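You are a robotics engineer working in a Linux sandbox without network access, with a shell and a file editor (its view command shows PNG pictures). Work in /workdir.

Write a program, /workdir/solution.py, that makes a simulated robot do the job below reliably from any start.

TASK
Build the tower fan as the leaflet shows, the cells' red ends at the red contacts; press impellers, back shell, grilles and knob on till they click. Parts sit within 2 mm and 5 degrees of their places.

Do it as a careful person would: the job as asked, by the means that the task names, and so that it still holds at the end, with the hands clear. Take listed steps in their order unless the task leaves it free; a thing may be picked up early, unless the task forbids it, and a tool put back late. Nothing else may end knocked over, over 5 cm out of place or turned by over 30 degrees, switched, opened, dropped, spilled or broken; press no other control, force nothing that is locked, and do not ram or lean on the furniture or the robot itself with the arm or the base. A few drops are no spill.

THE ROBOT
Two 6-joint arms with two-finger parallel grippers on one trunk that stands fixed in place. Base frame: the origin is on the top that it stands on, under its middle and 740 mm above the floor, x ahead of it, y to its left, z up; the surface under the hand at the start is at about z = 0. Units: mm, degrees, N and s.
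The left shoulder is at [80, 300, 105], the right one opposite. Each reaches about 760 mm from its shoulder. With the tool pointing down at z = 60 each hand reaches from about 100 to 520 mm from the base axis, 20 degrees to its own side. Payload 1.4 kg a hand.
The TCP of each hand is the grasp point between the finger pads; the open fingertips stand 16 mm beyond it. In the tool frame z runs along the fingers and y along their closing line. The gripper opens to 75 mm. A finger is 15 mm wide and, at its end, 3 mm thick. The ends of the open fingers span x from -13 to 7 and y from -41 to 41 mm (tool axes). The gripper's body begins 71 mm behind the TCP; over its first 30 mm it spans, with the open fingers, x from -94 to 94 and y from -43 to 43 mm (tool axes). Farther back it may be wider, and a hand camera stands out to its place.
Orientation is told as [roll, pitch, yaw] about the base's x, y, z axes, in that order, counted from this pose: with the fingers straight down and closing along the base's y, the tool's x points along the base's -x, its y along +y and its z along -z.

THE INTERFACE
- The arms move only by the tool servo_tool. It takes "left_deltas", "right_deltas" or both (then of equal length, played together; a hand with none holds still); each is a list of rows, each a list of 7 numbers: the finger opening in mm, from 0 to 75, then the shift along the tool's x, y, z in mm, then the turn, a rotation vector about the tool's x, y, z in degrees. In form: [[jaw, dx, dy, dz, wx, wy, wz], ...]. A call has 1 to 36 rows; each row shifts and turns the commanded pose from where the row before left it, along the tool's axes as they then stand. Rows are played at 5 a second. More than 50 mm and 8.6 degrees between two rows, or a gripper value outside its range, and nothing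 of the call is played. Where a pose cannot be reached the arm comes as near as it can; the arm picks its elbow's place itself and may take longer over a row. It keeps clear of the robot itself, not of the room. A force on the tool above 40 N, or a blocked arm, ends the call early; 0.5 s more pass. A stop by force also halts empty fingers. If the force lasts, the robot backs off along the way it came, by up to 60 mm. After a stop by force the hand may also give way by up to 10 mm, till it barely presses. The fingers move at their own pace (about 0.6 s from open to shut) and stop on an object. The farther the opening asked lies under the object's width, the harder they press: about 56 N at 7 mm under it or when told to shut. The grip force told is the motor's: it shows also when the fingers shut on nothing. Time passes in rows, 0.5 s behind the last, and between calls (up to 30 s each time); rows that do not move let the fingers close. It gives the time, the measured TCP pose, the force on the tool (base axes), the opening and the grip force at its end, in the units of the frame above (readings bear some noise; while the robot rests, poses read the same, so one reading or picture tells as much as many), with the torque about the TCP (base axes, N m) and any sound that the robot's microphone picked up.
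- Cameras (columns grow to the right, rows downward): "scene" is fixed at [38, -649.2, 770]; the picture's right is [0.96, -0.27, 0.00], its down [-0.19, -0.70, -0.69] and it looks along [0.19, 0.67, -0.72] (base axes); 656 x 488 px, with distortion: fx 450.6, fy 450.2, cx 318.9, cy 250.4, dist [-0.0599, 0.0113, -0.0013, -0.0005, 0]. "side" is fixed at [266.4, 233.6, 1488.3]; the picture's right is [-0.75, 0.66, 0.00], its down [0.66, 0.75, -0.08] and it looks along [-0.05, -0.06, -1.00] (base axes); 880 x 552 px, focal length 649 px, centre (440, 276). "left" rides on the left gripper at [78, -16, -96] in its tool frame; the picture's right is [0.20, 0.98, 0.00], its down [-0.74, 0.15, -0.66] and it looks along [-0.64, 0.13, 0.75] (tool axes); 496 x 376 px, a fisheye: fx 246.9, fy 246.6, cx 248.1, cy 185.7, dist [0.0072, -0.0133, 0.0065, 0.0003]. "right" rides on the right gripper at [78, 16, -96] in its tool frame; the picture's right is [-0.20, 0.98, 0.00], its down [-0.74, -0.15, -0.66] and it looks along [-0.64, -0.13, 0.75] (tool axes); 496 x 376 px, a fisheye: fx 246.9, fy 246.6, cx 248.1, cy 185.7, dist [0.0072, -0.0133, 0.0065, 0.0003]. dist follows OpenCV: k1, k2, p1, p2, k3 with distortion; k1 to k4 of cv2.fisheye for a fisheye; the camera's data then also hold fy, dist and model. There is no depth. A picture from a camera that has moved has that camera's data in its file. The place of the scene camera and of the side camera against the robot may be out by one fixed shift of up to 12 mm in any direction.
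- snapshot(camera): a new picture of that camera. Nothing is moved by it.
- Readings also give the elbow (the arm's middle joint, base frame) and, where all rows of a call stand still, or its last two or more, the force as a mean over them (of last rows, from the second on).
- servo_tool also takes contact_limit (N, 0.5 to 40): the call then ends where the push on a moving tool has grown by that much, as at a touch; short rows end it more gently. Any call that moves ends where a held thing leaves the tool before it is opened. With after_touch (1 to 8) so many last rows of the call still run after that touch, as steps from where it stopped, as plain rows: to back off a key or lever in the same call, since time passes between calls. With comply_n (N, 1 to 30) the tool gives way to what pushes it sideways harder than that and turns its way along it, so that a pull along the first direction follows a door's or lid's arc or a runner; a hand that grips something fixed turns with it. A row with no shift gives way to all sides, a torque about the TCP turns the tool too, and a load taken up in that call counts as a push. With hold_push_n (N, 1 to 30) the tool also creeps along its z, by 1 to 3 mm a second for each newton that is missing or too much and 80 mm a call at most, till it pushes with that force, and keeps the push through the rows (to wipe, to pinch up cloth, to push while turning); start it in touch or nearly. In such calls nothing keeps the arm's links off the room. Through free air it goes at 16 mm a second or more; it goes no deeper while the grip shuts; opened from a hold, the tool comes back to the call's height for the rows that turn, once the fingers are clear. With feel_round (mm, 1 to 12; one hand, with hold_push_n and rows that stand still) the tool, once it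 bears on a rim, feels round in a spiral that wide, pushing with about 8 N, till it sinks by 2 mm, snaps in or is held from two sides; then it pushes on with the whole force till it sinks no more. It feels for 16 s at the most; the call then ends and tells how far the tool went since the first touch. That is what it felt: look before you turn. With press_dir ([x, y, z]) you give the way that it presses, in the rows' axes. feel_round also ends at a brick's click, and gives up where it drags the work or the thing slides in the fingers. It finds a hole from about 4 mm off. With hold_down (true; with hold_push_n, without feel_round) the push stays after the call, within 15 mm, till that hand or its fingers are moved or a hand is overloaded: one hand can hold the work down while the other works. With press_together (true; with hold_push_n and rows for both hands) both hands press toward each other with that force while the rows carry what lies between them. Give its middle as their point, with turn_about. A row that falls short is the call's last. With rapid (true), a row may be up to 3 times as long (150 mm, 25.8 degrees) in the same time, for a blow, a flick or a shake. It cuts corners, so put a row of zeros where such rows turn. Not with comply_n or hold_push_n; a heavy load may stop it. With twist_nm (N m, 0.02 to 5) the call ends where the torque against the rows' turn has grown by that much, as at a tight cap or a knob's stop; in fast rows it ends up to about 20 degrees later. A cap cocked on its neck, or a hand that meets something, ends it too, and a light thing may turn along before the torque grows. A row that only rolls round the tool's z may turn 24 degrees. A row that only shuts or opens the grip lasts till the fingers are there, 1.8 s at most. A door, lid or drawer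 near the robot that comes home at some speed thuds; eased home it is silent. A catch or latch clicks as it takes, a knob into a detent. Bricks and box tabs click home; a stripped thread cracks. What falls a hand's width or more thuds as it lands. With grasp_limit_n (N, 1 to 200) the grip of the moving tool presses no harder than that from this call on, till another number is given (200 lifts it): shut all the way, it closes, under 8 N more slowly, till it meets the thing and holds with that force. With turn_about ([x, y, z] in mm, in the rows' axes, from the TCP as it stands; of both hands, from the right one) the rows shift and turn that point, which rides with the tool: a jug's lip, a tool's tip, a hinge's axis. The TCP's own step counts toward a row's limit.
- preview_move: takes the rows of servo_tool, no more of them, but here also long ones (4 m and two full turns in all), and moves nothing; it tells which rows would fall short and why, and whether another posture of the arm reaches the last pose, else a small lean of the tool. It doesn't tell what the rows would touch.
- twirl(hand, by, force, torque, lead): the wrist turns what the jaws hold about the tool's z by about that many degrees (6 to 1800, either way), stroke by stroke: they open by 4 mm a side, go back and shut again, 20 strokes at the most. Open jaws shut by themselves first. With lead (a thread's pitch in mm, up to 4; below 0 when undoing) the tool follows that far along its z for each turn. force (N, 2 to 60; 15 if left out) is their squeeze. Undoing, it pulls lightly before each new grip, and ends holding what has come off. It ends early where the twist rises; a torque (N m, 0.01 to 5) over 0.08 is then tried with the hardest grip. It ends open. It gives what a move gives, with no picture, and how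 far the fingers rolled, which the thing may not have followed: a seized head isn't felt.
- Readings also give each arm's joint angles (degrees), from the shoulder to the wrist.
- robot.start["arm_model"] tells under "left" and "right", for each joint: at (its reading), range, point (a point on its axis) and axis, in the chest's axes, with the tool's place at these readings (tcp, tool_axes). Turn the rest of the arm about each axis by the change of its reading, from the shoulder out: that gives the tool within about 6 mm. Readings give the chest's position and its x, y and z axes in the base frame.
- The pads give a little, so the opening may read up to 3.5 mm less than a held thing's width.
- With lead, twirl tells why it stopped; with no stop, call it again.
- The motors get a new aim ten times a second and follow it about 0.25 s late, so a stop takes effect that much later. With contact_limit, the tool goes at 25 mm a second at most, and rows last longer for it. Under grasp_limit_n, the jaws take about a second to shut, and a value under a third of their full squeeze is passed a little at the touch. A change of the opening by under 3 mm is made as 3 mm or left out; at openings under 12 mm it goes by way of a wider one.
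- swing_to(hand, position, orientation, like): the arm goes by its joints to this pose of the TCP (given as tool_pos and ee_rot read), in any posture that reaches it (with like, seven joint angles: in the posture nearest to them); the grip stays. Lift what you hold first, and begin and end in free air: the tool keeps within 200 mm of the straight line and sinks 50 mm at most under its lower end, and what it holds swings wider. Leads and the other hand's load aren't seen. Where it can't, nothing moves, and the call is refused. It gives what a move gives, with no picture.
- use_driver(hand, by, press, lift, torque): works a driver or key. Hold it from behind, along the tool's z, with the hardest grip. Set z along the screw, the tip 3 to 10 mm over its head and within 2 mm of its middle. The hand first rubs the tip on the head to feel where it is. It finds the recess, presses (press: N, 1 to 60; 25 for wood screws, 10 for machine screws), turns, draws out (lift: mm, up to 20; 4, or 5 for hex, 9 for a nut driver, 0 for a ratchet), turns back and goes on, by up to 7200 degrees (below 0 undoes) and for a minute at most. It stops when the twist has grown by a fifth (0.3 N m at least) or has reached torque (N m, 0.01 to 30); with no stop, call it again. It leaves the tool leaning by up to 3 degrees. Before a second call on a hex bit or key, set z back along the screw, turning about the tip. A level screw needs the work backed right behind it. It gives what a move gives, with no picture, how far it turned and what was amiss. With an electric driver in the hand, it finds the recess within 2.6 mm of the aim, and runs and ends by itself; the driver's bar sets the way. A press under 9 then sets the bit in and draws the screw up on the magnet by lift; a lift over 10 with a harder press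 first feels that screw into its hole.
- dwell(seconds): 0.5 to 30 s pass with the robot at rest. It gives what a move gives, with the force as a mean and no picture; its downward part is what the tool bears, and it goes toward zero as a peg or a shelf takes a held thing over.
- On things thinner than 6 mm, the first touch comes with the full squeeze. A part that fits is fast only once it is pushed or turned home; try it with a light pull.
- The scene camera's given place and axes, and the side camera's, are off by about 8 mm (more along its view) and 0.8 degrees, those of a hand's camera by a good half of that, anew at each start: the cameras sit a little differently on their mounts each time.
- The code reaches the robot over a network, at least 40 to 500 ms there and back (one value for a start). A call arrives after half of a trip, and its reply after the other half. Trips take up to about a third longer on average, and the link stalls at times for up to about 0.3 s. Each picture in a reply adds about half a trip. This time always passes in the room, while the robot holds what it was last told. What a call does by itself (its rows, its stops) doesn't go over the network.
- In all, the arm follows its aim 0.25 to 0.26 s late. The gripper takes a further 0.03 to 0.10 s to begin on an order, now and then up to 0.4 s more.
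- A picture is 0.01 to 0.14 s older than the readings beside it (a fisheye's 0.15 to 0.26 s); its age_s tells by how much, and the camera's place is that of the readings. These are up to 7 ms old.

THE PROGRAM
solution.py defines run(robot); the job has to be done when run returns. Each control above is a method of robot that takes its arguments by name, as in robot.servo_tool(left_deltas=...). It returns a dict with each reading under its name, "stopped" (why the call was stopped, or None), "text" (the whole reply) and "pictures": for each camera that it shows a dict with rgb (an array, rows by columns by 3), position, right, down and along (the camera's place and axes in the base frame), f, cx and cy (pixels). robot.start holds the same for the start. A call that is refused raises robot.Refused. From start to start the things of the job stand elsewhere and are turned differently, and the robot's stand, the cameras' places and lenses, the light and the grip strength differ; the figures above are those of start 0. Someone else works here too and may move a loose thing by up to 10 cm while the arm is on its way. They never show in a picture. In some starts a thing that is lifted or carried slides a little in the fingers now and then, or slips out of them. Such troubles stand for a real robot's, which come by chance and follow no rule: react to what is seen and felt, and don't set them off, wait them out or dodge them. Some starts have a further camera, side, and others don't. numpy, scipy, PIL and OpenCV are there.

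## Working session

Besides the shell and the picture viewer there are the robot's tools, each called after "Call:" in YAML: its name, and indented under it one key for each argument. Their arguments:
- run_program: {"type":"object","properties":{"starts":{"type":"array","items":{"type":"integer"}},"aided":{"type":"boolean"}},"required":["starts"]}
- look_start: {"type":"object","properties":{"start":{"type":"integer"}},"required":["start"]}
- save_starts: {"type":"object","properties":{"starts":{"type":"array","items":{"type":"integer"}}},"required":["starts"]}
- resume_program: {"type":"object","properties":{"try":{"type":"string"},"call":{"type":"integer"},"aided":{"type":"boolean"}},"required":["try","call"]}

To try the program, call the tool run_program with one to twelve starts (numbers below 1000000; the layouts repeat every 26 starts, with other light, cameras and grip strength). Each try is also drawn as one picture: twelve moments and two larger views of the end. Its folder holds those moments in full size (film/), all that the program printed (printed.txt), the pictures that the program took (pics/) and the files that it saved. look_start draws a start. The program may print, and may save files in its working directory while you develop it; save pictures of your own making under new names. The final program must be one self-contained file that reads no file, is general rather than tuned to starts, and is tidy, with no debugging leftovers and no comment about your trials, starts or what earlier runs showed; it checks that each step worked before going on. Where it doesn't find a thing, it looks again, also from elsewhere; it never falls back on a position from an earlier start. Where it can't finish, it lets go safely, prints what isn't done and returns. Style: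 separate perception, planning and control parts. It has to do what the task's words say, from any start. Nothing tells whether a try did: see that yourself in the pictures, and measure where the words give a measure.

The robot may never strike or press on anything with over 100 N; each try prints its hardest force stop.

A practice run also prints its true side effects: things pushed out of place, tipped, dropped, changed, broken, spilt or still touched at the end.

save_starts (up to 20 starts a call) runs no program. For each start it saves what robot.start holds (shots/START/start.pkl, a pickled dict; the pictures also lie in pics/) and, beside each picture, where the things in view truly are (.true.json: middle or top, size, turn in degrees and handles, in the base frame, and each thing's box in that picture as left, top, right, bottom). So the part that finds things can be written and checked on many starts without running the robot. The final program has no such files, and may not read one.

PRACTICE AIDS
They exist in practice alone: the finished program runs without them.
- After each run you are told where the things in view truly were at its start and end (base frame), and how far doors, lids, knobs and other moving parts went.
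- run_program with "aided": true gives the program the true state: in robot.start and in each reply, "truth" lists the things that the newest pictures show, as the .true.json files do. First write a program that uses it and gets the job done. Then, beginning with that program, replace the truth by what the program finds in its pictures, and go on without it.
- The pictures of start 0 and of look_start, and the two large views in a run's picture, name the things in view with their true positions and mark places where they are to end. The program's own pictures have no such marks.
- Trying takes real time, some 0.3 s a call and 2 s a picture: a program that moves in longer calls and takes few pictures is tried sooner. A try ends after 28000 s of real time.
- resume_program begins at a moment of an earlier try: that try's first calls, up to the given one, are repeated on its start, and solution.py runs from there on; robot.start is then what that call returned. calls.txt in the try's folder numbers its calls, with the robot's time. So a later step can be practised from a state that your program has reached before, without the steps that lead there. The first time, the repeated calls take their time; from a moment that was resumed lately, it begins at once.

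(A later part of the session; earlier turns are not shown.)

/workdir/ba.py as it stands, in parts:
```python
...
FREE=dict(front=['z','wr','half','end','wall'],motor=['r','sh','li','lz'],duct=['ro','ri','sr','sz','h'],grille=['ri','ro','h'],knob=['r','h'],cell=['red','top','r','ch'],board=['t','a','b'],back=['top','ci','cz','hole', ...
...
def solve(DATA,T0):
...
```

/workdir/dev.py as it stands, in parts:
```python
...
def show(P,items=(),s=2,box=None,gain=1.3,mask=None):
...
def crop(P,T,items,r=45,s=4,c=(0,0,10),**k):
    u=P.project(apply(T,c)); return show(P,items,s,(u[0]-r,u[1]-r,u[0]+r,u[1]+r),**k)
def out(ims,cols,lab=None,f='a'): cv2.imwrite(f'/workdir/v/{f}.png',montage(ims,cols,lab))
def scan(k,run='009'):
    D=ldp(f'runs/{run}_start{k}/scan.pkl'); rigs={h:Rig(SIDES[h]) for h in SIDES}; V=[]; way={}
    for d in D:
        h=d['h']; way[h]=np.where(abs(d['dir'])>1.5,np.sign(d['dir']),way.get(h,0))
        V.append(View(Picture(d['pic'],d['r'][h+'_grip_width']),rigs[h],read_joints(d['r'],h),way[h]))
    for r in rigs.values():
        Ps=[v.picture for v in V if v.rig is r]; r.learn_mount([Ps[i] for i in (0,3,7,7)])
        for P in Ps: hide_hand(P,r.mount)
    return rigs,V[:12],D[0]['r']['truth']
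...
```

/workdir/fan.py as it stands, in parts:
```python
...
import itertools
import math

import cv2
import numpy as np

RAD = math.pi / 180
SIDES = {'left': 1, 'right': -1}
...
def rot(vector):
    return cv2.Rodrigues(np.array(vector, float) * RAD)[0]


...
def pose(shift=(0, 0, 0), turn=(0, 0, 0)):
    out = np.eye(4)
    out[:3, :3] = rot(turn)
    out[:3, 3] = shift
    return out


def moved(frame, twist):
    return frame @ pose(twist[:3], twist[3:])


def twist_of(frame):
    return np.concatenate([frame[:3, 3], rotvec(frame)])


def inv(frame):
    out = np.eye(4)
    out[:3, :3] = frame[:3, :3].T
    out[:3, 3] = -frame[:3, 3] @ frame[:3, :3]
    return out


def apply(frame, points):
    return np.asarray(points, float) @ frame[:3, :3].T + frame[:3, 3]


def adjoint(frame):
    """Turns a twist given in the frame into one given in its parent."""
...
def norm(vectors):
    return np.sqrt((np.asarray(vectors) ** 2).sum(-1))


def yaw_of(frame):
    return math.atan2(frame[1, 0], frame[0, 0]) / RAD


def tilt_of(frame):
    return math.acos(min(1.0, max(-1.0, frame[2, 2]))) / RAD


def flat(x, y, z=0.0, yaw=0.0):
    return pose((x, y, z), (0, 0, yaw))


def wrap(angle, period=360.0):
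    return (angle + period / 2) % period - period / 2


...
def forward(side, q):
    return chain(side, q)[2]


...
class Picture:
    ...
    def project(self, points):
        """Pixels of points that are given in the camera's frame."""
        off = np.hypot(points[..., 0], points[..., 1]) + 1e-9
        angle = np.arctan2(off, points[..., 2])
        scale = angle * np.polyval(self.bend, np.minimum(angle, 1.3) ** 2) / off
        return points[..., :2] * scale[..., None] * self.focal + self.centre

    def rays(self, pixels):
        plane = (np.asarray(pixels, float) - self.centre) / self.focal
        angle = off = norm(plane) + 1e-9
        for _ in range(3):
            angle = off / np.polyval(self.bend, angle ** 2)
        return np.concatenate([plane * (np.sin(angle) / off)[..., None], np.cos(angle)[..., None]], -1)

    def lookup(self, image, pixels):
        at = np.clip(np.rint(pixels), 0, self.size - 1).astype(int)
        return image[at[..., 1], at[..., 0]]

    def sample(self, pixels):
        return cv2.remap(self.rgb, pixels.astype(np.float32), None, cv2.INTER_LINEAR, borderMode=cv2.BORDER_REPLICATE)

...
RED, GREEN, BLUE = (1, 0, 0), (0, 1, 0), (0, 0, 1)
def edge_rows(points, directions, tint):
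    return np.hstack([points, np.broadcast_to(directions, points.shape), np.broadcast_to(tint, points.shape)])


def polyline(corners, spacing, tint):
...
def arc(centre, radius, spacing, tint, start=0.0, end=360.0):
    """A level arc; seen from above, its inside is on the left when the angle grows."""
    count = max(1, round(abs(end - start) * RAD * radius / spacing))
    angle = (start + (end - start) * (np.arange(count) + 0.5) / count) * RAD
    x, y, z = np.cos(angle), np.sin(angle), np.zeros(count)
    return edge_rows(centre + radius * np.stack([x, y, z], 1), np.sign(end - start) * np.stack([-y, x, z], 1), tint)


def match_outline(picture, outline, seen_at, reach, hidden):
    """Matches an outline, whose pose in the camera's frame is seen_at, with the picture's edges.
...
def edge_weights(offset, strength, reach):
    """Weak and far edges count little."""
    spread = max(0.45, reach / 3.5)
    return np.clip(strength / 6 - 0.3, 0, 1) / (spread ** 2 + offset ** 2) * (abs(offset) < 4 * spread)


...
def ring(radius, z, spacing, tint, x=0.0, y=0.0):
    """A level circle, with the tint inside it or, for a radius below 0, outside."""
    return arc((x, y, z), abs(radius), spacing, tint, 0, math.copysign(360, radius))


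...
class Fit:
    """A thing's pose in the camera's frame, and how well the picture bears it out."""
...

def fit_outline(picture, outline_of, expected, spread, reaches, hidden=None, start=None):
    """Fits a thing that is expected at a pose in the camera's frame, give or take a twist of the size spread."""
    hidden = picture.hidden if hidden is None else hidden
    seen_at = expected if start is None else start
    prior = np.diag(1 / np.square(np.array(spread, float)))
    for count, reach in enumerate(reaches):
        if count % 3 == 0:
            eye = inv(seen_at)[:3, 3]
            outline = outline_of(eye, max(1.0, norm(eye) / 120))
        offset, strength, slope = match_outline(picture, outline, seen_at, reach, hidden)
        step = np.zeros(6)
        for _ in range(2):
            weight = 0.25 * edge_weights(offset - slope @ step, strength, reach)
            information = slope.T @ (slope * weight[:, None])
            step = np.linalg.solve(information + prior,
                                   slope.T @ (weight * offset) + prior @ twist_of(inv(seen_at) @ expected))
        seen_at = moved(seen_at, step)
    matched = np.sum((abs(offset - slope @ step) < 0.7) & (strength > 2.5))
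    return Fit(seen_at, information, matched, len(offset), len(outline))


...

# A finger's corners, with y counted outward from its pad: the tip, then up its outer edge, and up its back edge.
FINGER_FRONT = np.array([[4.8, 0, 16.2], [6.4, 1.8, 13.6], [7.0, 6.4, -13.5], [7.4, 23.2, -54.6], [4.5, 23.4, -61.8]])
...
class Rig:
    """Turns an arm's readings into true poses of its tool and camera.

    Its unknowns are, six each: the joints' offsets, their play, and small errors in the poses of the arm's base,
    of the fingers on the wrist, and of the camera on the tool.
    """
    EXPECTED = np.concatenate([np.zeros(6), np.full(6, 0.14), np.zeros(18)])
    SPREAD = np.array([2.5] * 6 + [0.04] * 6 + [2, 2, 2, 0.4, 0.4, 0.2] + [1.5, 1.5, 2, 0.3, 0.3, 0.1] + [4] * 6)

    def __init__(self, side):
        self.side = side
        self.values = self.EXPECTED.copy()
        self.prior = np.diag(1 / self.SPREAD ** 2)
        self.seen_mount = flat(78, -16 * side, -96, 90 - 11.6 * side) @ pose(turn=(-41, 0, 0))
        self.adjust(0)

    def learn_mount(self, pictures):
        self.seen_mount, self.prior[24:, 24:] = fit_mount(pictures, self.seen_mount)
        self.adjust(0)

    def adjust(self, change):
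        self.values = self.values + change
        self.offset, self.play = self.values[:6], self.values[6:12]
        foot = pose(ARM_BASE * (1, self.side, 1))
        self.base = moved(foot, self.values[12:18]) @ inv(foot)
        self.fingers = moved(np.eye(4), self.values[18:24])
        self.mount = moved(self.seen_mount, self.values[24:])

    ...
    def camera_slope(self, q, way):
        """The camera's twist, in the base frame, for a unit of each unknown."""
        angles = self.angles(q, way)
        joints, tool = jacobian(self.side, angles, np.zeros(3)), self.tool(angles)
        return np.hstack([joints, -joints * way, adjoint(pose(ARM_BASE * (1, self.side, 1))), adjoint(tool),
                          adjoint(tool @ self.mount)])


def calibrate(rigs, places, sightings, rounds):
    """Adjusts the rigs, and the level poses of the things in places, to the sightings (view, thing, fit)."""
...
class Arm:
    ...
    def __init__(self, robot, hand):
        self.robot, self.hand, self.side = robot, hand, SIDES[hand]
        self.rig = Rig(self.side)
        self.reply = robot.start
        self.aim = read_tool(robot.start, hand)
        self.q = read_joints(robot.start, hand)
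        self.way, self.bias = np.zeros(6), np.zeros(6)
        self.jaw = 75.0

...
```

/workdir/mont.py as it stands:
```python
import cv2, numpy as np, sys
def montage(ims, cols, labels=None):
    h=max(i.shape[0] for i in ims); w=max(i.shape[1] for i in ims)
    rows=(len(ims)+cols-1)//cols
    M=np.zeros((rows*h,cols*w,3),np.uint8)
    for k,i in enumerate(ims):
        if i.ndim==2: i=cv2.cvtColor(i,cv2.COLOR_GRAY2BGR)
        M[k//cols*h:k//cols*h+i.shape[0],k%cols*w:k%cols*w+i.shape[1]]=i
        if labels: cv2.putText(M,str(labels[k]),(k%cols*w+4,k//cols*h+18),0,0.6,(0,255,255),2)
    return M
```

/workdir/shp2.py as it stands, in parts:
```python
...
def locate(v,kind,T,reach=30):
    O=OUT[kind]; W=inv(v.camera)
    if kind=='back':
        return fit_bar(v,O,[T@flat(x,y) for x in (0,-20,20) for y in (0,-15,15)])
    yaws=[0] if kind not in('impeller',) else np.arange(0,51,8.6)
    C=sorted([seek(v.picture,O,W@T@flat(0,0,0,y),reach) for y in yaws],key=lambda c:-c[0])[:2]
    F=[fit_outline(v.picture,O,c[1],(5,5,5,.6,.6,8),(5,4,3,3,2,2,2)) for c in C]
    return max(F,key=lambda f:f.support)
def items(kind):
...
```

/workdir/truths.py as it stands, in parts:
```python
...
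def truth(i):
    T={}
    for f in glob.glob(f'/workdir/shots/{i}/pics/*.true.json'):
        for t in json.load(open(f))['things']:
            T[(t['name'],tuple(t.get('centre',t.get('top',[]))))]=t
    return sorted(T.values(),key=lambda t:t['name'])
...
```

```bash
cd /workdir; export OMP_NUM_THREADS=1
cat > t.py <<'E'
from ba import *
DATA,D=ldp('ba.pkl')
for kind in D: DIM[kind].update(D[kind])
for k,(rigs,PL,L) in DATA.items():
    for x in L:
        if x[1] in('impeller','cell'):
            x[3]=locate(x[0],x[1],PL[x[2]],4).seen_at
for it in range(3): res=solve(DATA,100)
pickle.dump((DATA,DIM),open('ba.pkl','wb'))
for kind in FREE:
    r=np.array([x[1:] for x in res if x[0]==kind]); print(kind,len(r),{p:round(DIM[kind][p],2) for p in FREE[kind]},np.median(r[:,:2],0),np.percentile(r[:,2],[16,50,84]),np.median(r[:,3:6],0))
ims=[]
for kind,r in(('impeller',42),('cell',70)):
    X=sorted([x for k in DATA for x in DATA[k][2] if x[1]==kind],key=lambda x:norm(x[3][:3,3]))[:8:2]
    ims+=[crop(x[0].picture,x[3],[(x[3],OUT[kind])],r,150/r,gain=1) for x in X]
out(ims,4)
PTS=dict(motor=ring(21.5,30,8,ANY),duct=ring(19.5,25.5,8,ANY),grille=ring(4,11.5,4,ANY),knob=ring(6,14,4,ANY),impeller=ring(8,10,4,ANY),cell=polyline([(-15,0,17),(25,0,17)],4,ANY),board=polyline([(-6,-20,1),(-6,20,1),(6,20,1),(6,-20,1)],4,ANY))
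C={}
for k,(rigs,PL,L) in DATA.items():
    for v,kind,key,X in L:
        if kind in PTS:
            P=v.picture; tab=P.sample(P.project(apply(X,ring(55,0,5,ANY)[:,:3]))[None])[0]; tab=np.median(tab,0); c=np.median(P.sample(P.project(apply(X,PTS[kind][:,:3]))[None])[0],0)
            l=np.log(c+8); t=np.log(tab+8)
            C.setdefault(kind,[]).append([l[1]-t[1],l[1]-l[0],l[2]-l[1]]); C.setdefault('table',[]).append([tab[1],t[1]-t[0],t[2]-t[1]])
for kind in C: print(kind,*np.percentile(C[kind],[5,50,95],axis=0).T)
E
time python3 t.py
```

```text
front 115 {'z': 25.04, 'wr': 25.48, 'half': 30.2, 'end': 153.55, 'wall': 2.89} [0.91 4.9 ] [-0.57  0.09  1.61] [ 0.03 -0.03  0.15]
motor 50 {'r': 25.14, 'sh': 27.47, 'li': 19.19, 'lz': 31.56} [0.89 3.42] [-0.35  0.03  0.71] [-0.14  0.1   0.01]
duct 59 {'ro': 22.26, 'ri': 16.87, 'sr': 25.91, 'sz': 2.95, 'h': 25.21} [0.98 2.06] [-0.73 -0.07  0.41] [ 0.06  0.09 -0.09]
grille 23 {'ri': 26.2, 'ro': 29.23, 'h': 11.21} [0.91 1.72] [-0.3   0.11  0.33] [0.08 0.02 0.09]
knob 34 {'r': 11.07, 'h': 13.74} [0.92 2.38] [-1.32 -0.06  1.11] [ 0.17  0.03 -0.02]
cell 34 {'red': 24.3, 'top': 31.61, 'r': 8.97, 'ch': 0.81} [0.93 4.77] [-2.28 -0.63  1.92] [-0.04 -0.05 -0.45]
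board 27 {'t': 0.89, 'a': 15.05, 'b': 23.04} [0.99 1.93] [-2.31 -0.06  0.62] [-0.03 -0.04 -0.05]
back 57 {'top': 37.36, 'ci': 23.11, 'cz': 42.2, 'hole': 4.83, 'hx': -131.4} [0.98 3.77] [-0.42 -0.04  0.55] [ 0.07 -0.1  -0.03]
impeller 67 {'hb': 14.45, 'hub': 8.7, 'hz': 11.35, 'dome': 3.41, 'z0': -0.41, 'z1': 12.51, 'r0': 18.79, 'r1': 16.45, 'tw': 54.43, 'tw0': 0.94, 'th': 1.66} [0.91 1.91] [-1.27 -0.05  0.68] [ 0.    0.06 -0.04]
motor [0.43 0.65 0.77] [-0.04 -0.02  0.07] [-0.02  0.01  0.03]
table [ 70.96  96.02 117.12] [-0.17 -0.13 -0.04] [-0.2  -0.15 -0.11]
cell [0.64 0.75 0.84] [0.07 0.14 0.23] [-0.54 -0.5  -0.4 ]
knob [0.72 0.8  0.94] [-0.01 -0.    0.05] [-0.02  0.01  0.03]
grille [0.65 0.74 0.84] [-0.01 -0.    0.08] [-0.    0.    0.04]
duct [0.39 0.44 0.51] [0.03 0.06 0.13] [-0.06  0.    0.01]
impeller [0.28 0.53 0.61] [-0.21 -0.18 -0.09] [-1.11 -1.01 -0.85]
board [-0.31 -0.09  0.04] [0.32 0.63 0.8 ] [-0.43 -0.34 -0.27]
real	1m35.172s
user	1m31.116s
sys	0m3.048s
```

View /workdir/v/a.png

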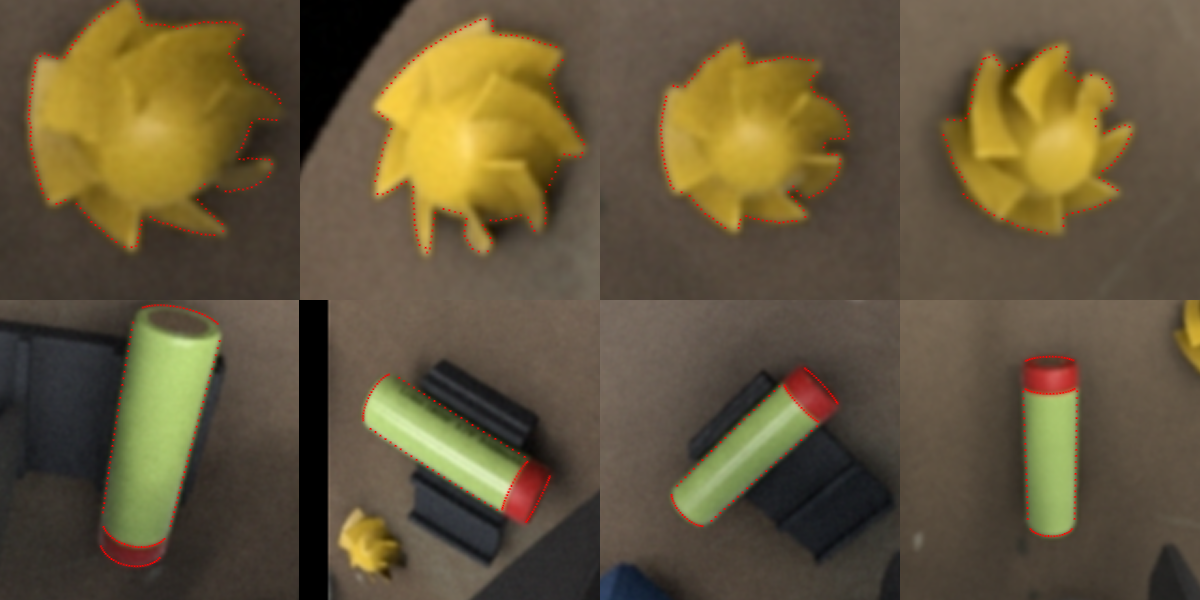

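```bash
cd /workdir; export OMP_NUM_THREADS=1; mkdir -p old; cp fan.py old/fan_v0.py; mv an1.py an2.py ba1.py cal1.py em1.py em2.py fing1.py fing2.py fkfit.py scan1.py sweep.py edge.py t2.py cal_008* fing.pkl shellT.pkl shp.py shp2.py ba.py ba.pkl r10.pkl old/
cat > src/d_shapes.py <<'E'
# ================================================== perception: shapes of the parts
#
# A part's frame lies in the middle of its underside, with z up. The front shell's lies in its top face, with x
# toward the round end. Each outline function takes the camera's place in that frame and a spacing of the points.
# A tube (inner radius, outer radius, low, high) is an upright solid that may hide edges.

SHELL_TOP = 25.0                                        # height of the front shell's top face above the table
SHELL_END, SHELL_HALF, SHELL_WALL = 153.55, 30.15, 2.75
WELLS, WELL_RADIUS, BAY_END = (-0.5, 61.5, 123.5), 25.55, -31.0
BOARD_X = -131.5
BACK_TOP, COLLAR_TOP = 37.4, 42.2
CELL_RADIUS = 8.75
YELLOW, LIME, LEAF, NAVY = (0.5, 0.5, -1), (0, 1, -0.4), (-1, 1, 0), (-0.7, 0, 0.7)
PALE, MINT, CRIMSON = (0, 0.3, 0.7), (-0.4, 0.7, 0.5), (0.7, -0.7, 0)

MOTOR_TUBES = [(19.2, 25.1, 0, 27.5), (19.2, 21.3, 27.5, 31.6), (-1, 12, 0, 24)]
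DUCT_TUBES = [(21.5, 25.9, 0, 3), (18, 23.4, 3, 14), (16.9, 22.3, 14, 25.2)]
COLLAR_TUBES = [(23.1, 26.5, BACK_TOP, COLLAR_TOP)]
BOARD_TUBES = [(-1, 9, 1, 14), (-1, 4.5, 14, 51)]


def ring(radius, z, spacing, tint, x=0.0, y=0.0):
    """A level circle, with the tint inside it or, for a radius below 0, outside."""
    return arc((x, y, z), abs(radius), spacing, tint, 0, math.copysign(360, radius))


def bearing(point):
    return math.atan2(point[1], point[0]) / RAD


def flanks(eye, radius, low, high, spacing, tint, foot=True):
    """The two sides of an upright cylinder, and the near part of its foot."""
    away = math.hypot(eye[0], eye[1])
    if away < radius * 1.15:
        return np.zeros((0, 9))
    heading, half = bearing(eye), math.acos(radius / away) / RAD
    first, last = (radius * rot((0, 0, heading + turn))[:2, 0] for turn in (-half, half))
    rows = [polyline([(*first, high), (*first, low)], spacing * 1.5, tint),
            polyline([(*last, low), (*last, high)], spacing * 1.5, tint)]
    if foot:
        rows.append(arc((0, 0, low), radius, spacing, tint, heading - half, heading + half))
    return np.vstack(rows)


def placed(frame, outline):
    return np.hstack([apply(frame, outline[:, :3]), outline[:, 3:6] @ frame[:3, :3].T, outline[:, 6:]])


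def in_sight(outline, eye, tubes, frame=np.eye(4)):
    """The outline without the points that tubes, which stand in the frame, hide from the eye."""
    points = apply(inv(frame), outline[:, :3])
    ray = apply(inv(frame), eye) - points
    nearest = -(points[:, :2] * ray[:, :2]).sum(1) / ((ray[:, :2] ** 2).sum(1) + 1e-9)
    hidden = np.zeros(len(points), bool)
    for inner, outer, low, high in tubes:
        first, last = np.sort(np.clip((np.array([[low], [high]]) - points[:, 2]) / (ray[:, 2] + 1e-9), 0, 1), 0)
        *ends, least = (norm(points[:, :2] + part[:, None] * ray[:, :2])
                        for part in (first, last, np.clip(nearest, first, last)))
        hidden |= (last > first + 1e-3) & (least < outer - 0.4) & (np.maximum(*ends) > inner + 0.4)
    return outline[~hidden]


def silhouette(eye, patches, spacing, tint):
    """The outer edge, as the eye sees it, of a small body that is made of flat patches."""
    ahead = patches.mean((0, 1)) - eye
    scale, right = 5 * norm(ahead), np.cross(ahead, (0.01, 0, 1))
    axes = np.array([right, np.cross(ahead, right), ahead])
    axes /= norm(axes)[:, None]
    seen = (patches - eye) @ axes.T
    depth = np.zeros((260, 260), np.float32)
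    for corners, far in zip(np.rint((seen[..., :2] / seen[..., 2:] * scale + 130) * 16), seen[..., 2].mean(1)):
        cv2.fillConvexPoly(depth, corners.astype(np.int32), float(far), shift=4)
    edge = max(cv2.findContours((depth > 0).astype(np.uint8), cv2.RETR_EXTERNAL, cv2.CHAIN_APPROX_NONE)[0], key=len)
    edge, before, after = (np.roll(edge[:, 0], shift, 0)[::max(1, round(3 * spacing))] for shift in (0, 4, -4))
    smooth = ((before - edge) * (after - edge)).sum(1) < -0.8 * norm(before - edge) * norm(after - edge)
    points = np.hstack([(edge - 130) / scale, np.ones((len(edge), 1))]) * depth[edge[:, 1], edge[:, 0], None]
    along = (after - before) / (norm(after - before)[:, None] + 1e-9)
    return edge_rows(points @ axes + eye, along @ axes[:2], tint)[smooth]


def shell_rim(z, spacing, tint):
    end, half = -SHELL_END, SHELL_HALF
    return np.vstack([polyline([(WELLS[2], half, z), (end + 3, half, z)], spacing, tint),
                      polyline([(end, half - 3, z), (end, 3 - half, z)], spacing, tint),
                      polyline([(end + 3, -half, z), (WELLS[2], -half, z)], spacing, tint),
                      arc((WELLS[2], 0, z), half, spacing, tint, -90, 90)])


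def front_outline(eye, spacing, wells=WELLS):
    end, half = SHELL_WALL - SHELL_END, SHELL_HALF - SHELL_WALL
    bay = polyline([(BAY_END, -half, 0), (end, -half, 0), (end, half, 0), (BAY_END, half, 0), (BAY_END, -half, 0)],
                   spacing * 1.5, BLUE)
    return np.vstack([shell_rim(0, spacing * 1.5, BLUE), bay] + [ring(-WELL_RADIUS, 0, spacing, BLUE, x) for x in wells])


def back_outline(eye, spacing, collars=WELLS):
    foot = shell_rim(0, spacing * 1.5, NAVY)
    facing = ((eye - foot[:, :3]) * foot[:, [4, 3, 5]] * (1, -1, 0)).sum(1) > 0.1 * norm(eye - foot[:, :3])
    outline = np.vstack([shell_rim(BACK_TOP, spacing * 1.5, BLUE), foot[facing],
                         ring(-4.8, BACK_TOP, spacing / 2, BLUE, BOARD_X)]
                        + [ring(-23.1, COLLAR_TOP, spacing, BLUE, x) for x in collars])
    for x in WELLS:
        outline = in_sight(outline, eye, COLLAR_TUBES, flat(x, 0))
    return outline


def motor_outline(eye, spacing):
    shoulder = [arc((0, 0, 27.5), 25.1, spacing, PALE, bearing(eye) + turn, bearing(eye) + turn + 65)
                for turn in (75, -140)]
    outline = np.vstack([ring(-19.2, 31.6, spacing, PALE), flanks(eye, 25.1, 0, 27.5, spacing, PALE)] + shoulder)
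    return in_sight(outline, eye, MOTOR_TUBES)


def duct_outline(eye, spacing):
    skirt = arc((0, 0, 2.95), 25.9, spacing * 1.5, MINT, bearing(eye) - 90, bearing(eye) + 90)
    return np.vstack([ring(-16.87, 25.2, spacing, MINT), ring(22.26, 25.2, spacing, MINT), skirt])


def grille_outline(eye, spacing):
    return np.vstack([ring(29.23, 11.2, spacing, PALE), ring(-26.2, 11.2, spacing * 1.5, PALE),
                      flanks(eye, 29.23, 0, 11.2, spacing * 1.5, PALE)])


def knob_outline(eye, spacing):
    return np.vstack([ring(11.07, 13.75, spacing / 1.5, PALE), flanks(eye, 11.07, 0, 13.75, spacing / 1.5, PALE)])


def impeller_patches():
    """A conical hub with a dome, and seven helical blades."""
    def surface(radius, angle, z):
        grid = np.stack(np.broadcast_arrays(radius * np.cos(angle * RAD), radius * np.sin(angle * RAD), z), -1)
        return np.stack([grid[:-1, :-1], grid[:-1, 1:], grid[1:, 1:], grid[1:, :-1]], 2).reshape(-1, 4, 3)

    hub = np.array([[14.45, 0], [8.7, 11.35], [7.5, 13.05], [4.35, 14.3], [0, 14.75]])
    rise = np.linspace(0, 1, 4)
    radius = 7.7 + np.array([[0], [0.5], [1]]) * (11.1 - 2.35 * rise)
    blades = [surface(radius, 360 / 7 * blade + 54.5 * (rise - 0.5) + face / radius / RAD, 12.9 * rise - 0.4)
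              for blade in range(7) for face in (-0.83, 0.83)]
    return np.vstack([surface(hub[:, :1], np.arange(0, 361, 22.5), hub[:, 1:])] + blades)


IMPELLER_PATCHES = impeller_patches()


def impeller_outline(eye, spacing):
    return silhouette(eye, IMPELLER_PATCHES, spacing, YELLOW)


CELL_AXIS = pose((0, 0, 8.6), (0, -90, 0))              # its z points to the red end, which lies toward -x


def cell_outline(eye, spacing):
    eye = apply(inv(CELL_AXIS), eye)

    def hoop(z, far_side, way, tint):
        middle = bearing(eye) + 180 * far_side
        return arc((0, 0, z), CELL_RADIUS, spacing / 1.5, tint, middle - 65 * way, middle + 65 * way)

    ends = [hoop(z, eye[2] / z > 1, 1 if eye[2] > z else -1, tint) for z, tint in ((-31.7, LIME), (31.6, CRIMSON))]
    return placed(CELL_AXIS, np.vstack([flanks(eye, CELL_RADIUS, -30.5, 23.3, spacing, LIME, False),
                                        hoop(24.3, False, 1, CRIMSON)] + ends))


def board_outline(eye, spacing):
    edge = polyline([(-15, -23, 0.9), (15, -23, 0.9), (15, 23, 0.9), (-15, 23, 0.9), (-15, -23, 0.9)], spacing, LEAF)
    holes = [ring(-2.3, 0.9, spacing / 1.5, LEAF, 0, y) for y in (-17, 17)]
    return in_sight(np.vstack([edge] + holes), eye, BOARD_TUBES)


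@dataclass(frozen=True, eq=False)
class Kind:
    name: str
    outline: Callable
    colour: str
    period: float                                       # a turn by this angle leaves it the same; 0 if it is round
    bodies: list                                        # upright cylinders (x, y, radius, height) that fill it


def in_line(half_length, radius, height):
    return [(x, 0, radius, height) for x in np.linspace(radius - half_length, half_length - radius, 9)]


MOTOR = Kind('motor', motor_outline, 'pale', 0, [(0, 0, 25, 31.6)])
IMPELLER = Kind('impeller', impeller_outline, 'yellow', 360 / 7, [(0, 0, 18.7, 14.7)])
DUCT = Kind('duct', duct_outline, 'pale', 0, [(0, 0, 26, 3), (0, 0, 23.5, 25.5)])
CELL = Kind('cell', cell_outline, 'lime', 360, in_line(32.5, CELL_RADIUS, 17.3))
BOARD = Kind('board', board_outline, 'leaf', 180, [(0, -10, 17, 3), (0, 10, 17, 3), (0, 0, 8, 14), (0, 0, 3.5, 51)])
BACK = Kind('back shell', back_outline, 'blue', 360, in_line(SHELL_END + 3, 31.5, COLLAR_TOP))
GRILLE = Kind('grille', grille_outline, 'pale', 0, [(0, 0, 29.3, 11.8)])
KNOB = Kind('knob', knob_outline, 'pale', 0, [(0, 0, 11.2, 15)])
KIT = {MOTOR: 3, IMPELLER: 3, DUCT: 3, CELL: 2, BOARD: 1, BACK: 1, GRILLE: 3, KNOB: 1}


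E
python3 - <<'E'
s=open('src/a_head.py').read()
s=s.replace("import math\n","import math\nfrom dataclasses import dataclass\nfrom typing import Callable\n")
open('src/a_head.py','w').write(s)
s=open('src/e_fit.py').read()
a=s.index("def fit_outline("); b=s.index("# A finger's corners")
s=s[:a]+'''def outline_for(outline_of, seen_at, coarseness=1.0):
    eye = inv(seen_at)[:3, 3]
    return outline_of(eye, coarseness * max(1.0, norm(eye) / 120))


def fit_outline(picture, outline_of, expected, spread, reaches, hidden=None, start=None, coarseness=1.0):
    """Fits a thing that is expected at a pose in the camera's frame, give or take a twist of the size spread.

    Blur moves all edges a little toward their darker sides; that shift is fitted along with the pose.
    """
    hidden = picture.hidden if hidden is None else hidden
    seen_at = expected if start is None else start
    prior = np.diag(1 / np.square([*spread, 0.15]))
    for count, reach in enumerate(reaches):
        if count % 3 == 0:
            outline = outline_for(outline_of, seen_at, coarseness)
        offset, strength, slope = match_outline(picture, outline, seen_at, reach, hidden)
        slope = np.hstack([slope, np.ones((len(slope), 1))])
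        pull, step = prior @ np.append(twist_of(inv(seen_at) @ expected), 0), np.zeros(7)
        for _ in range(2):
            weight = 0.25 * edge_weights(offset - slope @ step, strength, reach)
            information = slope.T @ (slope * weight[:, None])
            step = np.linalg.solve(information + prior, slope.T @ (weight * offset) + pull)
        seen_at = moved(seen_at, step[:6])
    matched = np.sum((abs(offset - slope @ step) < 0.85) & (strength > 2.5))
    shared = information[6, :6]
    information = information[:6, :6] - np.outer(shared, shared) / (information[6, 6] + prior[6, 6])
    return Fit(seen_at, information, matched, len(offset), len(outline))


def closing_in(reach):
    """Search widths in pixels, from reach down to the finest."""
    return [max(2, round(reach * 0.72 ** step)) for step in range(3 + round(math.log(reach / 2) / 0.33))]


def seek(picture, outline_of, seen_at, reach, hidden):
    """Shifts a pose across the view, by up to reach pixels, till its outline lies on edges. Gives a score, too."""
    outline = placed(seen_at, outline_for(outline_of, seen_at, 2.0))
    pixels = picture.project(outline[:, :3])
    along = picture.project(outline[:, :3] + 0.01 * outline[:, 3:6]) - pixels
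    across = 2 * along[:, ::-1] * (1, -1) / (norm(along)[:, None] + 1e-9)
    steps = 2.0 * np.arange(-math.ceil(reach / 2), math.ceil(reach / 2) + 1)
    shifts = np.stack(np.meshgrid(steps, steps), -1).reshape(-1, 1, 2)
    change = (picture.sample(pixels + shifts + across) - picture.sample(pixels + shifts - across)) * outline[:, 6:]
    scores = (np.clip(change.sum(2) / 20, -0.5, 1) * (picture.lookup(hidden, pixels + shifts) == 0)).mean(1)
    middle = outline[:, :3].mean(0)
    there = picture.rays(picture.project(middle) + shifts[scores.argmax(), 0]) * norm(middle)
    return scores.max(), pose(there - middle) @ seen_at


'''+s[b:]
open('src/e_fit.py','w').write(s)
s=open('src/f_rig.py').read()
a=s.index("    EXPECTED = "); b=s.index("        self.seen_mount = flat")
s=s[:a]+'''    EXPECTED = np.array([0, 0.7, 0, 0, 0, 0] + [0.15, 0.05, 0.02, 0.06, 0.12, 0.09] + [0, 0, -2, 0, -0.9, 0]
                        + [1, 0.4, -2.9, 0, 0, 0] + [0] * 6)
    SPREAD = np.array([1, 1, 1, 3, 3, 3] + [0.03] * 6 + [15, 15, 6, 0.3, 0.3, 0.2] + [1, 1, 1.5, 0.3, 0.3, 0.1] + [4] * 6)

    def __init__(self, side, home):
        """The readings of the TCP's place are nearly true at the joint angles home."""
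        self.side = side
        self.values = self.EXPECTED.copy()
'''+s[b:]
s=s.replace('''(-41, 0, 0))
        self.adjust(0)
''','''(-41, 0, 0))
        self.adjust(0)
        at_home = adjoint(inv(forward(side, home)))[:3] @ self.camera_slope(home, np.zeros(6))
        at_home[:, 24:] = 0
        self.prior = np.diag(1 / self.SPREAD ** 2) + at_home.T @ at_home / 1.5 ** 2
''')
open('src/f_rig.py','w').write(s)
s=open('src/m_arm.py').read()
s=s.replace("        self.rig = Rig(self.side)\n","").replace("        self.way, self.bias =","        self.rig = Rig(self.side, self.q)\n        self.way, self.bias =")
open('src/m_arm.py','w').write(s)
s=open('dev.py').read()
s=s.replace("Rig(SIDES[h])","Rig(SIDES[h],np.array([.5,25,75,81,89.3,.7]))")
open('dev.py','w').write(s)
E
cat > src/g_find.py <<'E'
# ===================================================== perception: finding the parts

CELL_SIZE = 4.0                                         # of the maps of the table
MAP_X, MAP_Y = np.meshgrid(np.arange(-200, 800, CELL_SIZE), np.arange(-900, 900, CELL_SIZE), indexing='ij')
CRADLE_HEIGHT = 8.0                                     # a cell may lie in a cradle


def colour_masks(picture):
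    """Which pixels have the table's colour, and which that of some part."""
    light = np.log(picture.rgb + 8)
    tone = np.stack([light[..., 1], light[..., 1] - light[..., 0], light[..., 2] - light[..., 1]], -1)
    brown = (picture.hidden == 0) & (abs(tone[..., 1] + 0.15) < 0.15) & (abs(tone[..., 2] + 0.2) < 0.14)
    table = np.median(tone[brown], 0) if brown.sum() > 3000 else np.array([4.65, -0.13, -0.15])
    bright, green, blue = (tone - table).transpose(2, 0, 1)
    return {'table': (abs(bright) < 0.45) & (abs(green) < 0.1) & (abs(blue) < 0.11),
            'pale': (bright > 0.22) & (blue > 0.02) & (blue < 0.4) & (green > 0) & (green < 0.35),
            'yellow': (blue < -0.4) & (green < 0.12) & (green > -0.35),
            'lime': (blue < -0.17) & (green > 0.14) & (bright > 0.15),
            'leaf': (green > 0.35) & (blue < 0.05) & (bright < 0.4),
            'blue': green + blue > 0.7}


def from_above(view, z, far=420):
    """The pixel that shows each cell of the map at the height z, and which of the cells are in plain sight."""
    points = apply(inv(view.camera), np.stack([MAP_X, MAP_Y, np.full_like(MAP_X, z)], -1))
    near = (norm(points) < far) & (points[..., 2] > 0)
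    pixels = np.zeros(MAP_X.shape + (2,))
    pixels[near] = view.picture.project(points[near])
    return pixels, view.picture.lookup(view.picture.hidden, pixels) == 0


def disc(radius):
    size = 2 * round(radius / CELL_SIZE) + 1
    return cv2.getStructuringElement(cv2.MORPH_ELLIPSE, (size, size))


def blue_bars(view, z):
    """Rough poses of the blue bars of a shell's size in a view, the likeliest first."""
    pixels, plain = from_above(view, z, 600)
    blue = view.picture.lookup(colour_masks(view.picture)['blue'], pixels)
    top = (plain * np.where(blue, 1, -0.7)).astype(np.float32)
    if np.sum(top > 0) < 150:
        return []
    u, v = np.mgrid[-46:47, -46:47] * CELL_SIZE
    yaws, scores = np.arange(0, 180, 6), []
    for yaw in yaws:
        along, across = (abs(u * math.cos(a) + v * math.sin(a)) for a in (yaw * RAD, (yaw + 90) * RAD))
        inside, around = (along < SHELL_END) & (across < SHELL_HALF), (along < SHELL_END + 25) & (across < 50)
        scores.append(cv2.filter2D(top, -1, inside * 1.0, borderType=cv2.BORDER_CONSTANT)
                      - cv2.filter2D(np.maximum(top, 0), -1, (around & ~inside) * 1.0, borderType=cv2.BORDER_CONSTANT))
    best, which = np.max(scores, 0), np.argmax(scores, 0)
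    bars = []
    while len(bars) < 2 and best.max() > 140:
        at = np.unravel_index(best.argmax(), best.shape)
        bars.append(flat(MAP_X[at], MAP_Y[at], 0, yaws[which[at]]))
        local = apply(inv(bars[-1]), np.stack([MAP_X, MAP_Y, 0 * MAP_X], -1))
        best[(abs(local[..., 0]) < 2 * SHELL_END) & (abs(local[..., 1]) < 55)] = 0
    return bars


def fit_bar(view, outline_of, guesses, spread=(25, 15, 12, 3, 3, 5)):
    """The best fit of a shell's outline, starting from each of some rough poses."""
    world = inv(view.camera)
    rough = [fit_outline(view.picture, outline_of, world @ guess, spread, (14, 11, 8, 6, 4, 3), coarseness=3)
             for guess in guesses]
    best = max(rough, key=lambda fit: fit.matched * fit.support)
    return fit_outline(view.picture, outline_of, best.seen_at, spread, (6, 4, 3, 2))


def find_shell(views, outline_of, z, taken=None):
    """A shell's rough pose, from views that may be out by some degrees, or None. It isn't near the pose taken."""
    found = []
    for view in views:
        for bar in blue_bars(view, 30):
            if taken is not None and abs((inv(taken) @ bar)[1, 3]) < 45:
                continue
            fit = fit_bar(view, outline_of, [bar @ flat(x, 0, z, yaw) for yaw in (0, 180) for x in (0, -30, 30)])
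            if fit.support > 0.8 and fit.shown > 0.3:
                found.append((fit.shown * fit.support ** 8, levelled(view.camera @ fit.seen_at, z)))
    return max(found, key=lambda item: item[0])[1] if found else None


def sight_front_shell(view, shell, widely):
    """A fit of the empty front shell near its known pose, or None."""
    shifts = itertools.product((0, -25, 25), (0, -20, 20)) if widely else [(0, 0)]
    fit = fit_bar(view, front_outline, [shell @ flat(x, y) for x, y in shifts])
    near = norm((view.camera @ fit.seen_at - shell)[:3, 3]) < (45 if widely else 15)
    return fit if near and fit.support > 0.72 and fit.shown > 0.2 else None


def levelled(frame, z):
    return flat(frame[0, 3], frame[1, 3], z, yaw_of(frame))


def sight(view, kind, guess, doubt, yaws=(0,), hidden=None):
    """The best fit of a part that lies level, within doubt mm of the guess and turned by one of the yaws."""
    picture, world = view.picture, inv(view.camera)
    hidden = picture.hidden if hidden is None else hidden
    if kind is BACK:
        return fit_bar(view, kind.outline, [guess], (doubt, doubt, 3, 1, 1, 3))
    reach = doubt * picture.focal[0] / norm((world @ guess)[:3, 3])
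    starts = sorted((seek(picture, kind.outline, world @ guess @ flat(0, 0, 0, yaw), reach, hidden) for yaw in yaws),
                    key=lambda start: -start[0])
    fits = [fit_outline(picture, kind.outline, world @ levelled(view.camera @ start, guess[2, 3]),
                        (doubt, doubt, 1 + doubt / 6, 0.4, 0.4, 8), (5, 4, 3, 2, 2), hidden, start)
            for _, start in starts[:2]]
    return max(fits, key=lambda fit: fit.support)


def blobs(mask, plain, radius):
    """Places on the map where a spot of about that radius stands out from what is around it."""
    def mean(kernel):
        count = cv2.filter2D(plain.astype(np.float32), -1, kernel / kernel.sum())
        return cv2.filter2D((mask & plain).astype(np.float32), -1, kernel / kernel.sum()) / (count + 0.05), count

    around = disc(radius + 20) * 1.0
    around[2:-2, 2:-2] -= disc(radius + 12)
    (inner, count), (outer, _) = mean(disc(radius) * 1.0), mean(around)
    score = cv2.GaussianBlur((inner - 1.5 * outer) * (count > 0.6), (0, 0), radius / 12)
    peaks = (score > 0.2) & (score >= cv2.dilate(score, disc(radius)))
    return list(zip(MAP_X[peaks], MAP_Y[peaks]))


SPOTS = [((MOTOR, DUCT, GRILLE), 24, 18), ((KNOB,), 12, 12), ((IMPELLER,), 16, 7), ((CELL,), 16, 12), ((BOARD,), 20, 1)]


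def detect(view, kinds):
    """The small parts of these kinds that a view shows plainly, as (kind, pose, merit)."""
    masks, found = colour_masks(view.picture), []
    for alike, radius, height in SPOTS:
        alike = [kind for kind in alike if kind in kinds]
        if not alike:
            continue
        pixels, plain = from_above(view, height)
        for x, y in blobs(view.picture.lookup(masks[alike[0].colour], pixels), plain, radius):
            tries = [(kind, sight(view, kind, flat(x, y, CRADLE_HEIGHT / 2 * (kind is CELL)), 12,
                                  np.arange(0, kind.period or 1, 10))) for kind in alike]
            kind, fit = max(tries, key=lambda tried: tried[1].support)
            seen = view.camera @ fit.seen_at
            if fit.support > 0.7 and fit.shown > 0.6 and abs(seen[2, 3]) < 12 and tilt_of(seen) < 3:
                found.append((kind, seen, fit.support ** 3 * fit.shown * 200 / norm(fit.seen_at[:3, 3])))
    return found


E
./build.sh; cat > t.py <<'E'
from dev import *
R={}
for k in map(int,sys.argv[1:]):
    t0=time.time(); rigs,V,truth=scan(k); sh=find_shell(V,front_outline,SHELL_TOP); places={'shell':sh}
    for wide in (1,0):
        S=[(v,'shell',f) for v in V for f in [sight_front_shell(v,places['shell'],wide)] if f]; calibrate(rigs.values(),places,S,5)
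    t1=time.time(); b=find_shell(V,back_outline,0,places['shell']); t2=time.time()
    tb=truth[12]; D=[(i,*d) for i,v in enumerate(V) for d in detect(v,KIT)]; t3=time.time()
    hit={}; bad=[]
    for i,kind,T,m in D:
        c=[(norm(T[:2,3]-t['centre'][:2]),j) for j,t in enumerate(truth) if kind.name in t['name']]; e,j=min(c)
        if e<30: hit.setdefault(j,[]).append(e)
        else: bad.append((i,kind.name,T[:3,3].round().tolist(),round(m,2)))
    print(k,len(S),'back',None if b is None else (b[:2,3]-tb['centre'][:2],round(wrap(yaw_of(b)-tb['yaw']))),'t %.1f %.1f %.1f'%(t1-t0,t2-t1,t3-t2),'err',np.percentile(sum(hit.values(),[]),[50,90]),'hits',[len(hit.get(j,[])) for j in range(16) if j!=12],'miss',[(t['name'][-6:],t['centre'][:2]) for j,t in enumerate(truth) if j not in hit and j!=12],'bad',bad,flush=True)
E
(python3 t.py 0 1 3 5 6 9 > o1.txt &  python3 t.py 11 14 16 18 21 23 > o2.txt; wait); cat o1.txt o2.txt
```

```text
0 6 back (array([ 0.38, -0.03]), 0) t 17.5 13.7 10.7 err [2.31 3.67] hits [2, 0, 2, 0, 4, 0, 5, 4, 4, 5, 4, 3, 4, 4, 4] miss [('r duct', [159.0, -46.0]), ('r duct', [201.0, -200.0]), ('r duct', [345.0, -344.0])] bad [(1, 'grille', [464.0, -245.0, -1.0], np.float64(0.41)), (3, 'grille', [465.0, -244.0, -1.0], np.float64(0.66)), (5, 'grille', [463.0, -246.0, -1.0], np.float64(0.4)), (7, 'grille', [460.0, -248.0, -0.0], np.float64(0.34)), (9, 'grille', [460.0, -250.0, -3.0], np.float64(0.32)), (11, 'grille', [464.0, -250.0, -3.0], np.float64(0.54))]
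1 4 back (array([ 1.72, -1.44]), 0) t 15.4 12.8 10.5 err [2.39 4.58] hits [1, 0, 4, 0, 1, 1, 4, 4, 4, 1, 3, 5, 3, 3, 3] miss [('r duct', [48.0, -460.0]), ('r duct', [2.0, -127.0])] bad [(5, 'grille', [389.0, -422.0, 1.0], np.float64(0.4)), (7, 'grille', [387.0, -422.0, 1.0], np.float64(0.42)), (9, 'grille', [386.0, -419.0, -1.0], np.float64(0.43)), (11, 'grille', [387.0, -419.0, 1.0], np.float64(0.43))]
3 6 back (array([-0.37, -0.08]), 0) t 17.8 16.5 13.7 err [2.59 4.96] hits [0, 0, 3, 0, 2, 0, 4, 4, 4, 3, 3, 4, 4, 4, 1] miss [(' motor', [48.0, 150.0]), ('r duct', [185.0, -264.0]), ('r duct', [168.0, 109.0]), ('r duct', [352.0, -317.0])] bad [(0, 'knob', [186.0, 312.0, -0.0], np.float64(0.16)), (1, 'grille', [532.0, -226.0, -0.0], np.float64(0.5)), (3, 'grille', [532.0, -224.0, -1.0], np.float64(0.46)), (7, 'knob', [350.0, -122.0, -1.0], np.float64(0.24)), (9, 'grille', [531.0, -228.0, -2.0], np.float64(0.44)), (11, 'grille', [534.0, -228.0, 0.0], np.float64(0.52))]
5 6 back (array([ 0.19, -0.94]), 0) t 19.7 15.6 13.1 err [1.23 2.96] hits [4, 0, 4, 1, 3, 1, 5, 4, 3, 3, 4, 2, 0, 2, 5] miss [('r duct', [266.0, -328.0]), ('d knob', [118.0, -190.0])] bad [(3, 'grille', [420.0, -314.0, -1.0], np.float64(0.55)), (5, 'grille', [418.0, -317.0, -2.0], np.float64(0.53)), (6, 'duct', [353.0, 540.0, 4.0], np.float64(0.24)), (7, 'grille', [417.0, -317.0, -0.0], np.float64(0.37)), (9, 'grille', [419.0, -319.0, -2.0], np.float64(0.51)), (11, 'grille', [420.0, -320.0, -1.0], np.float64(0.53))]
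6 4 back (array([-2.16, -0.97]), 1) t 19.0 18.3 10.4 err [ 5.79 15.79] hits [4, 0, 3, 0, 2, 0, 4, 1, 3, 2, 1, 0, 3, 4, 4] miss [('r duct', [116.0, -451.0]), ('r duct', [159.0, -162.0]), ('r duct', [170.0, -268.0]), ('peller', [44.0, 152.0])] bad [(2, 'duct', [455.0, 225.0, 2.0], np.float64(0.15)), (4, 'duct', [316.0, 50.0, 1.0], np.float64(0.16)), (7, 'grille', [441.0, -527.0, 1.0], np.float64(0.5)), (9, 'grille', [440.0, -525.0, -2.0], np.float64(0.46)), (11, 'grille', [441.0, -525.0, 0.0], np.float64(0.45))]
9 6 back (array([-0.17, -0.29]), 0) t 19.8 14.8 10.4 err [2.47 4.48] hits [4, 0, 2, 2, 3, 0, 4, 4, 5, 2, 2, 3, 4, 2, 1] miss [('r duct', [343.0, -136.0]), ('r duct', [312.0, -316.0])] bad [(1, 'grille', [181.0, -41.0, 1.0], np.float64(0.34)), (1, 'knob', [98.0, -109.0, 0.0], np.float64(0.19)), (10, 'grille', [181.0, -41.0, -0.0], np.float64(0.31))]
11 4 back (array([-0.07,  0.26]), 0) t 16.9 12.0 8.9 err [ 3.05 15.43] hits [1, 0, 1, 0, 3, 0, 2, 1, 3, 2, 2, 6, 1, 3, 4] miss [('r duct', [185.0, -263.0]), ('r duct', [250.0, -511.0]), ('r duct', [244.0, -710.0])] bad [(0, 'cell', [512.0, 105.0, 3.0], np.float64(0.29)), (9, 'grille', [94.0, -463.0, 3.0], np.float64(0.38)), (11, 'grille', [95.0, -463.0, 3.0], np.float64(0.31))]
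14 6 back (array([-0.34,  0.06]), 0) t 18.8 15.7 8.8 err [1.45 3.08] hits [3, 1, 2, 0, 4, 1, 4, 4, 5, 2, 3, 2, 6, 2, 1] miss [('r duct', [603.0, -266.0])] bad [(3, 'grille', [453.0, -414.0, 0.0], np.float64(0.28)), (5, 'grille', [451.0, -415.0, -0.0], np.float64(0.46)), (9, 'grille', [452.0, -417.0, 0.0], np.float64(0.47)), (11, 'grille', [453.0, -416.0, 4.0], np.float64(0.5))]
16 4 back (array([-0.76,  0.91]), 0) t 14.9 12.0 13.2 err [1.32 3.46] hits [2, 0, 0, 0, 1, 1, 2, 3, 1, 4, 0, 1, 4, 5, 2] miss [('r duct', [300.0, -264.0]), (' motor', [-33.0, 486.0]), ('r duct', [367.0, 66.0]), ('peller', [-68.0, 402.0])] bad [(1, 'grille', [137.0, -159.0, 0.0], np.float64(0.32)), (3, 'grille', [141.0, -158.0, -0.0], np.float64(0.13))]
18 5 back (array([ 0.11, -0.64]), 0) t 20.6 16.2 10.4 err [ 3.16 12.23] hits [0, 0, 1, 0, 1, 0, 4, 2, 3, 3, 3, 0, 5, 3, 5] miss [(' motor', [158.0, 663.0]), ('r duct', [428.0, -284.0]), ('r duct', [250.0, -66.0]), ('r duct', [141.0, -91.0]), ('peller', [337.0, 734.0])] bad [(1, 'grille', [493.0, -149.0, 1.0], np.float64(0.43)), (5, 'grille', [491.0, -148.0, 2.0], np.float64(0.54)), (7, 'grille', [475.0, -150.0, -2.0], np.float64(0.35)), (11, 'grille', [484.0, -147.0, -6.0], np.float64(0.4))]
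21 5 back (array([-1.01,  0.38]), 0) t 17.9 11.7 13.6 err [ 3.71 14.14] hits [2, 0, 0, 0, 0, 0, 4, 3, 2, 5, 3, 1, 5, 4, 3] miss [('r duct', [141.0, 136.0]), (' motor', [146.0, 245.0]), ('r duct', [264.0, -102.0]), (' motor', [305.0, 677.0]), ('r duct', [319.0, -224.0])] bad [(1, 'grille', [373.0, -105.0, -2.0], np.float64(0.67)), (5, 'grille', [365.0, -106.0, -0.0], np.float64(0.7)), (5, 'knob', [517.0, -142.0, -0.0], np.float64(0.21)), (6, 'grille', [366.0, -105.0, 1.0], np.float64(0.29)), (7, 'grille', [343.0, -105.0, -2.0], np.float64(0.5))]
23 5 back (array([ 0.69, -0.54]), 0) t 20.1 16.5 9.8 err [2.29 4.83] hits [0, 1, 5, 0, 1, 0, 3, 3, 4, 4, 4, 5, 4, 2, 4] miss [(' motor', [53.0, 114.0]), ('r duct', [395.0, -304.0]), ('r duct', [201.0, -344.0])] bad [(7, 'grille', [303.0, -592.0, 3.0], np.float64(0.48)), (9, 'grille', [304.0, -591.0, 4.0], np.float64(0.37))]
```

```bash
cd /workdir; export OMP_NUM_THREADS=1; cat > t.py <<'E'
from dev import *
ims=[]
for k,idx in ((0,(5,9)),(21,(0,4,5)),(6,(9,))):
    rigs,V,truth=scan(k)
    for i in idx:
        P=V[i].picture; m=colour_masks(P); im=show(P,s=1,gain=1); 
        for n,c in dict(pale=(255,0,255),yellow=(0,0,255),lime=(0,255,0),leaf=(255,255,0),blue=(255,0,0)).items(): im[m[n]]=c
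        im[m['table']]//=2
        ims.append(im[:300])
out(ims,3)
E
python3 t.py
```

```text
(no output)
```

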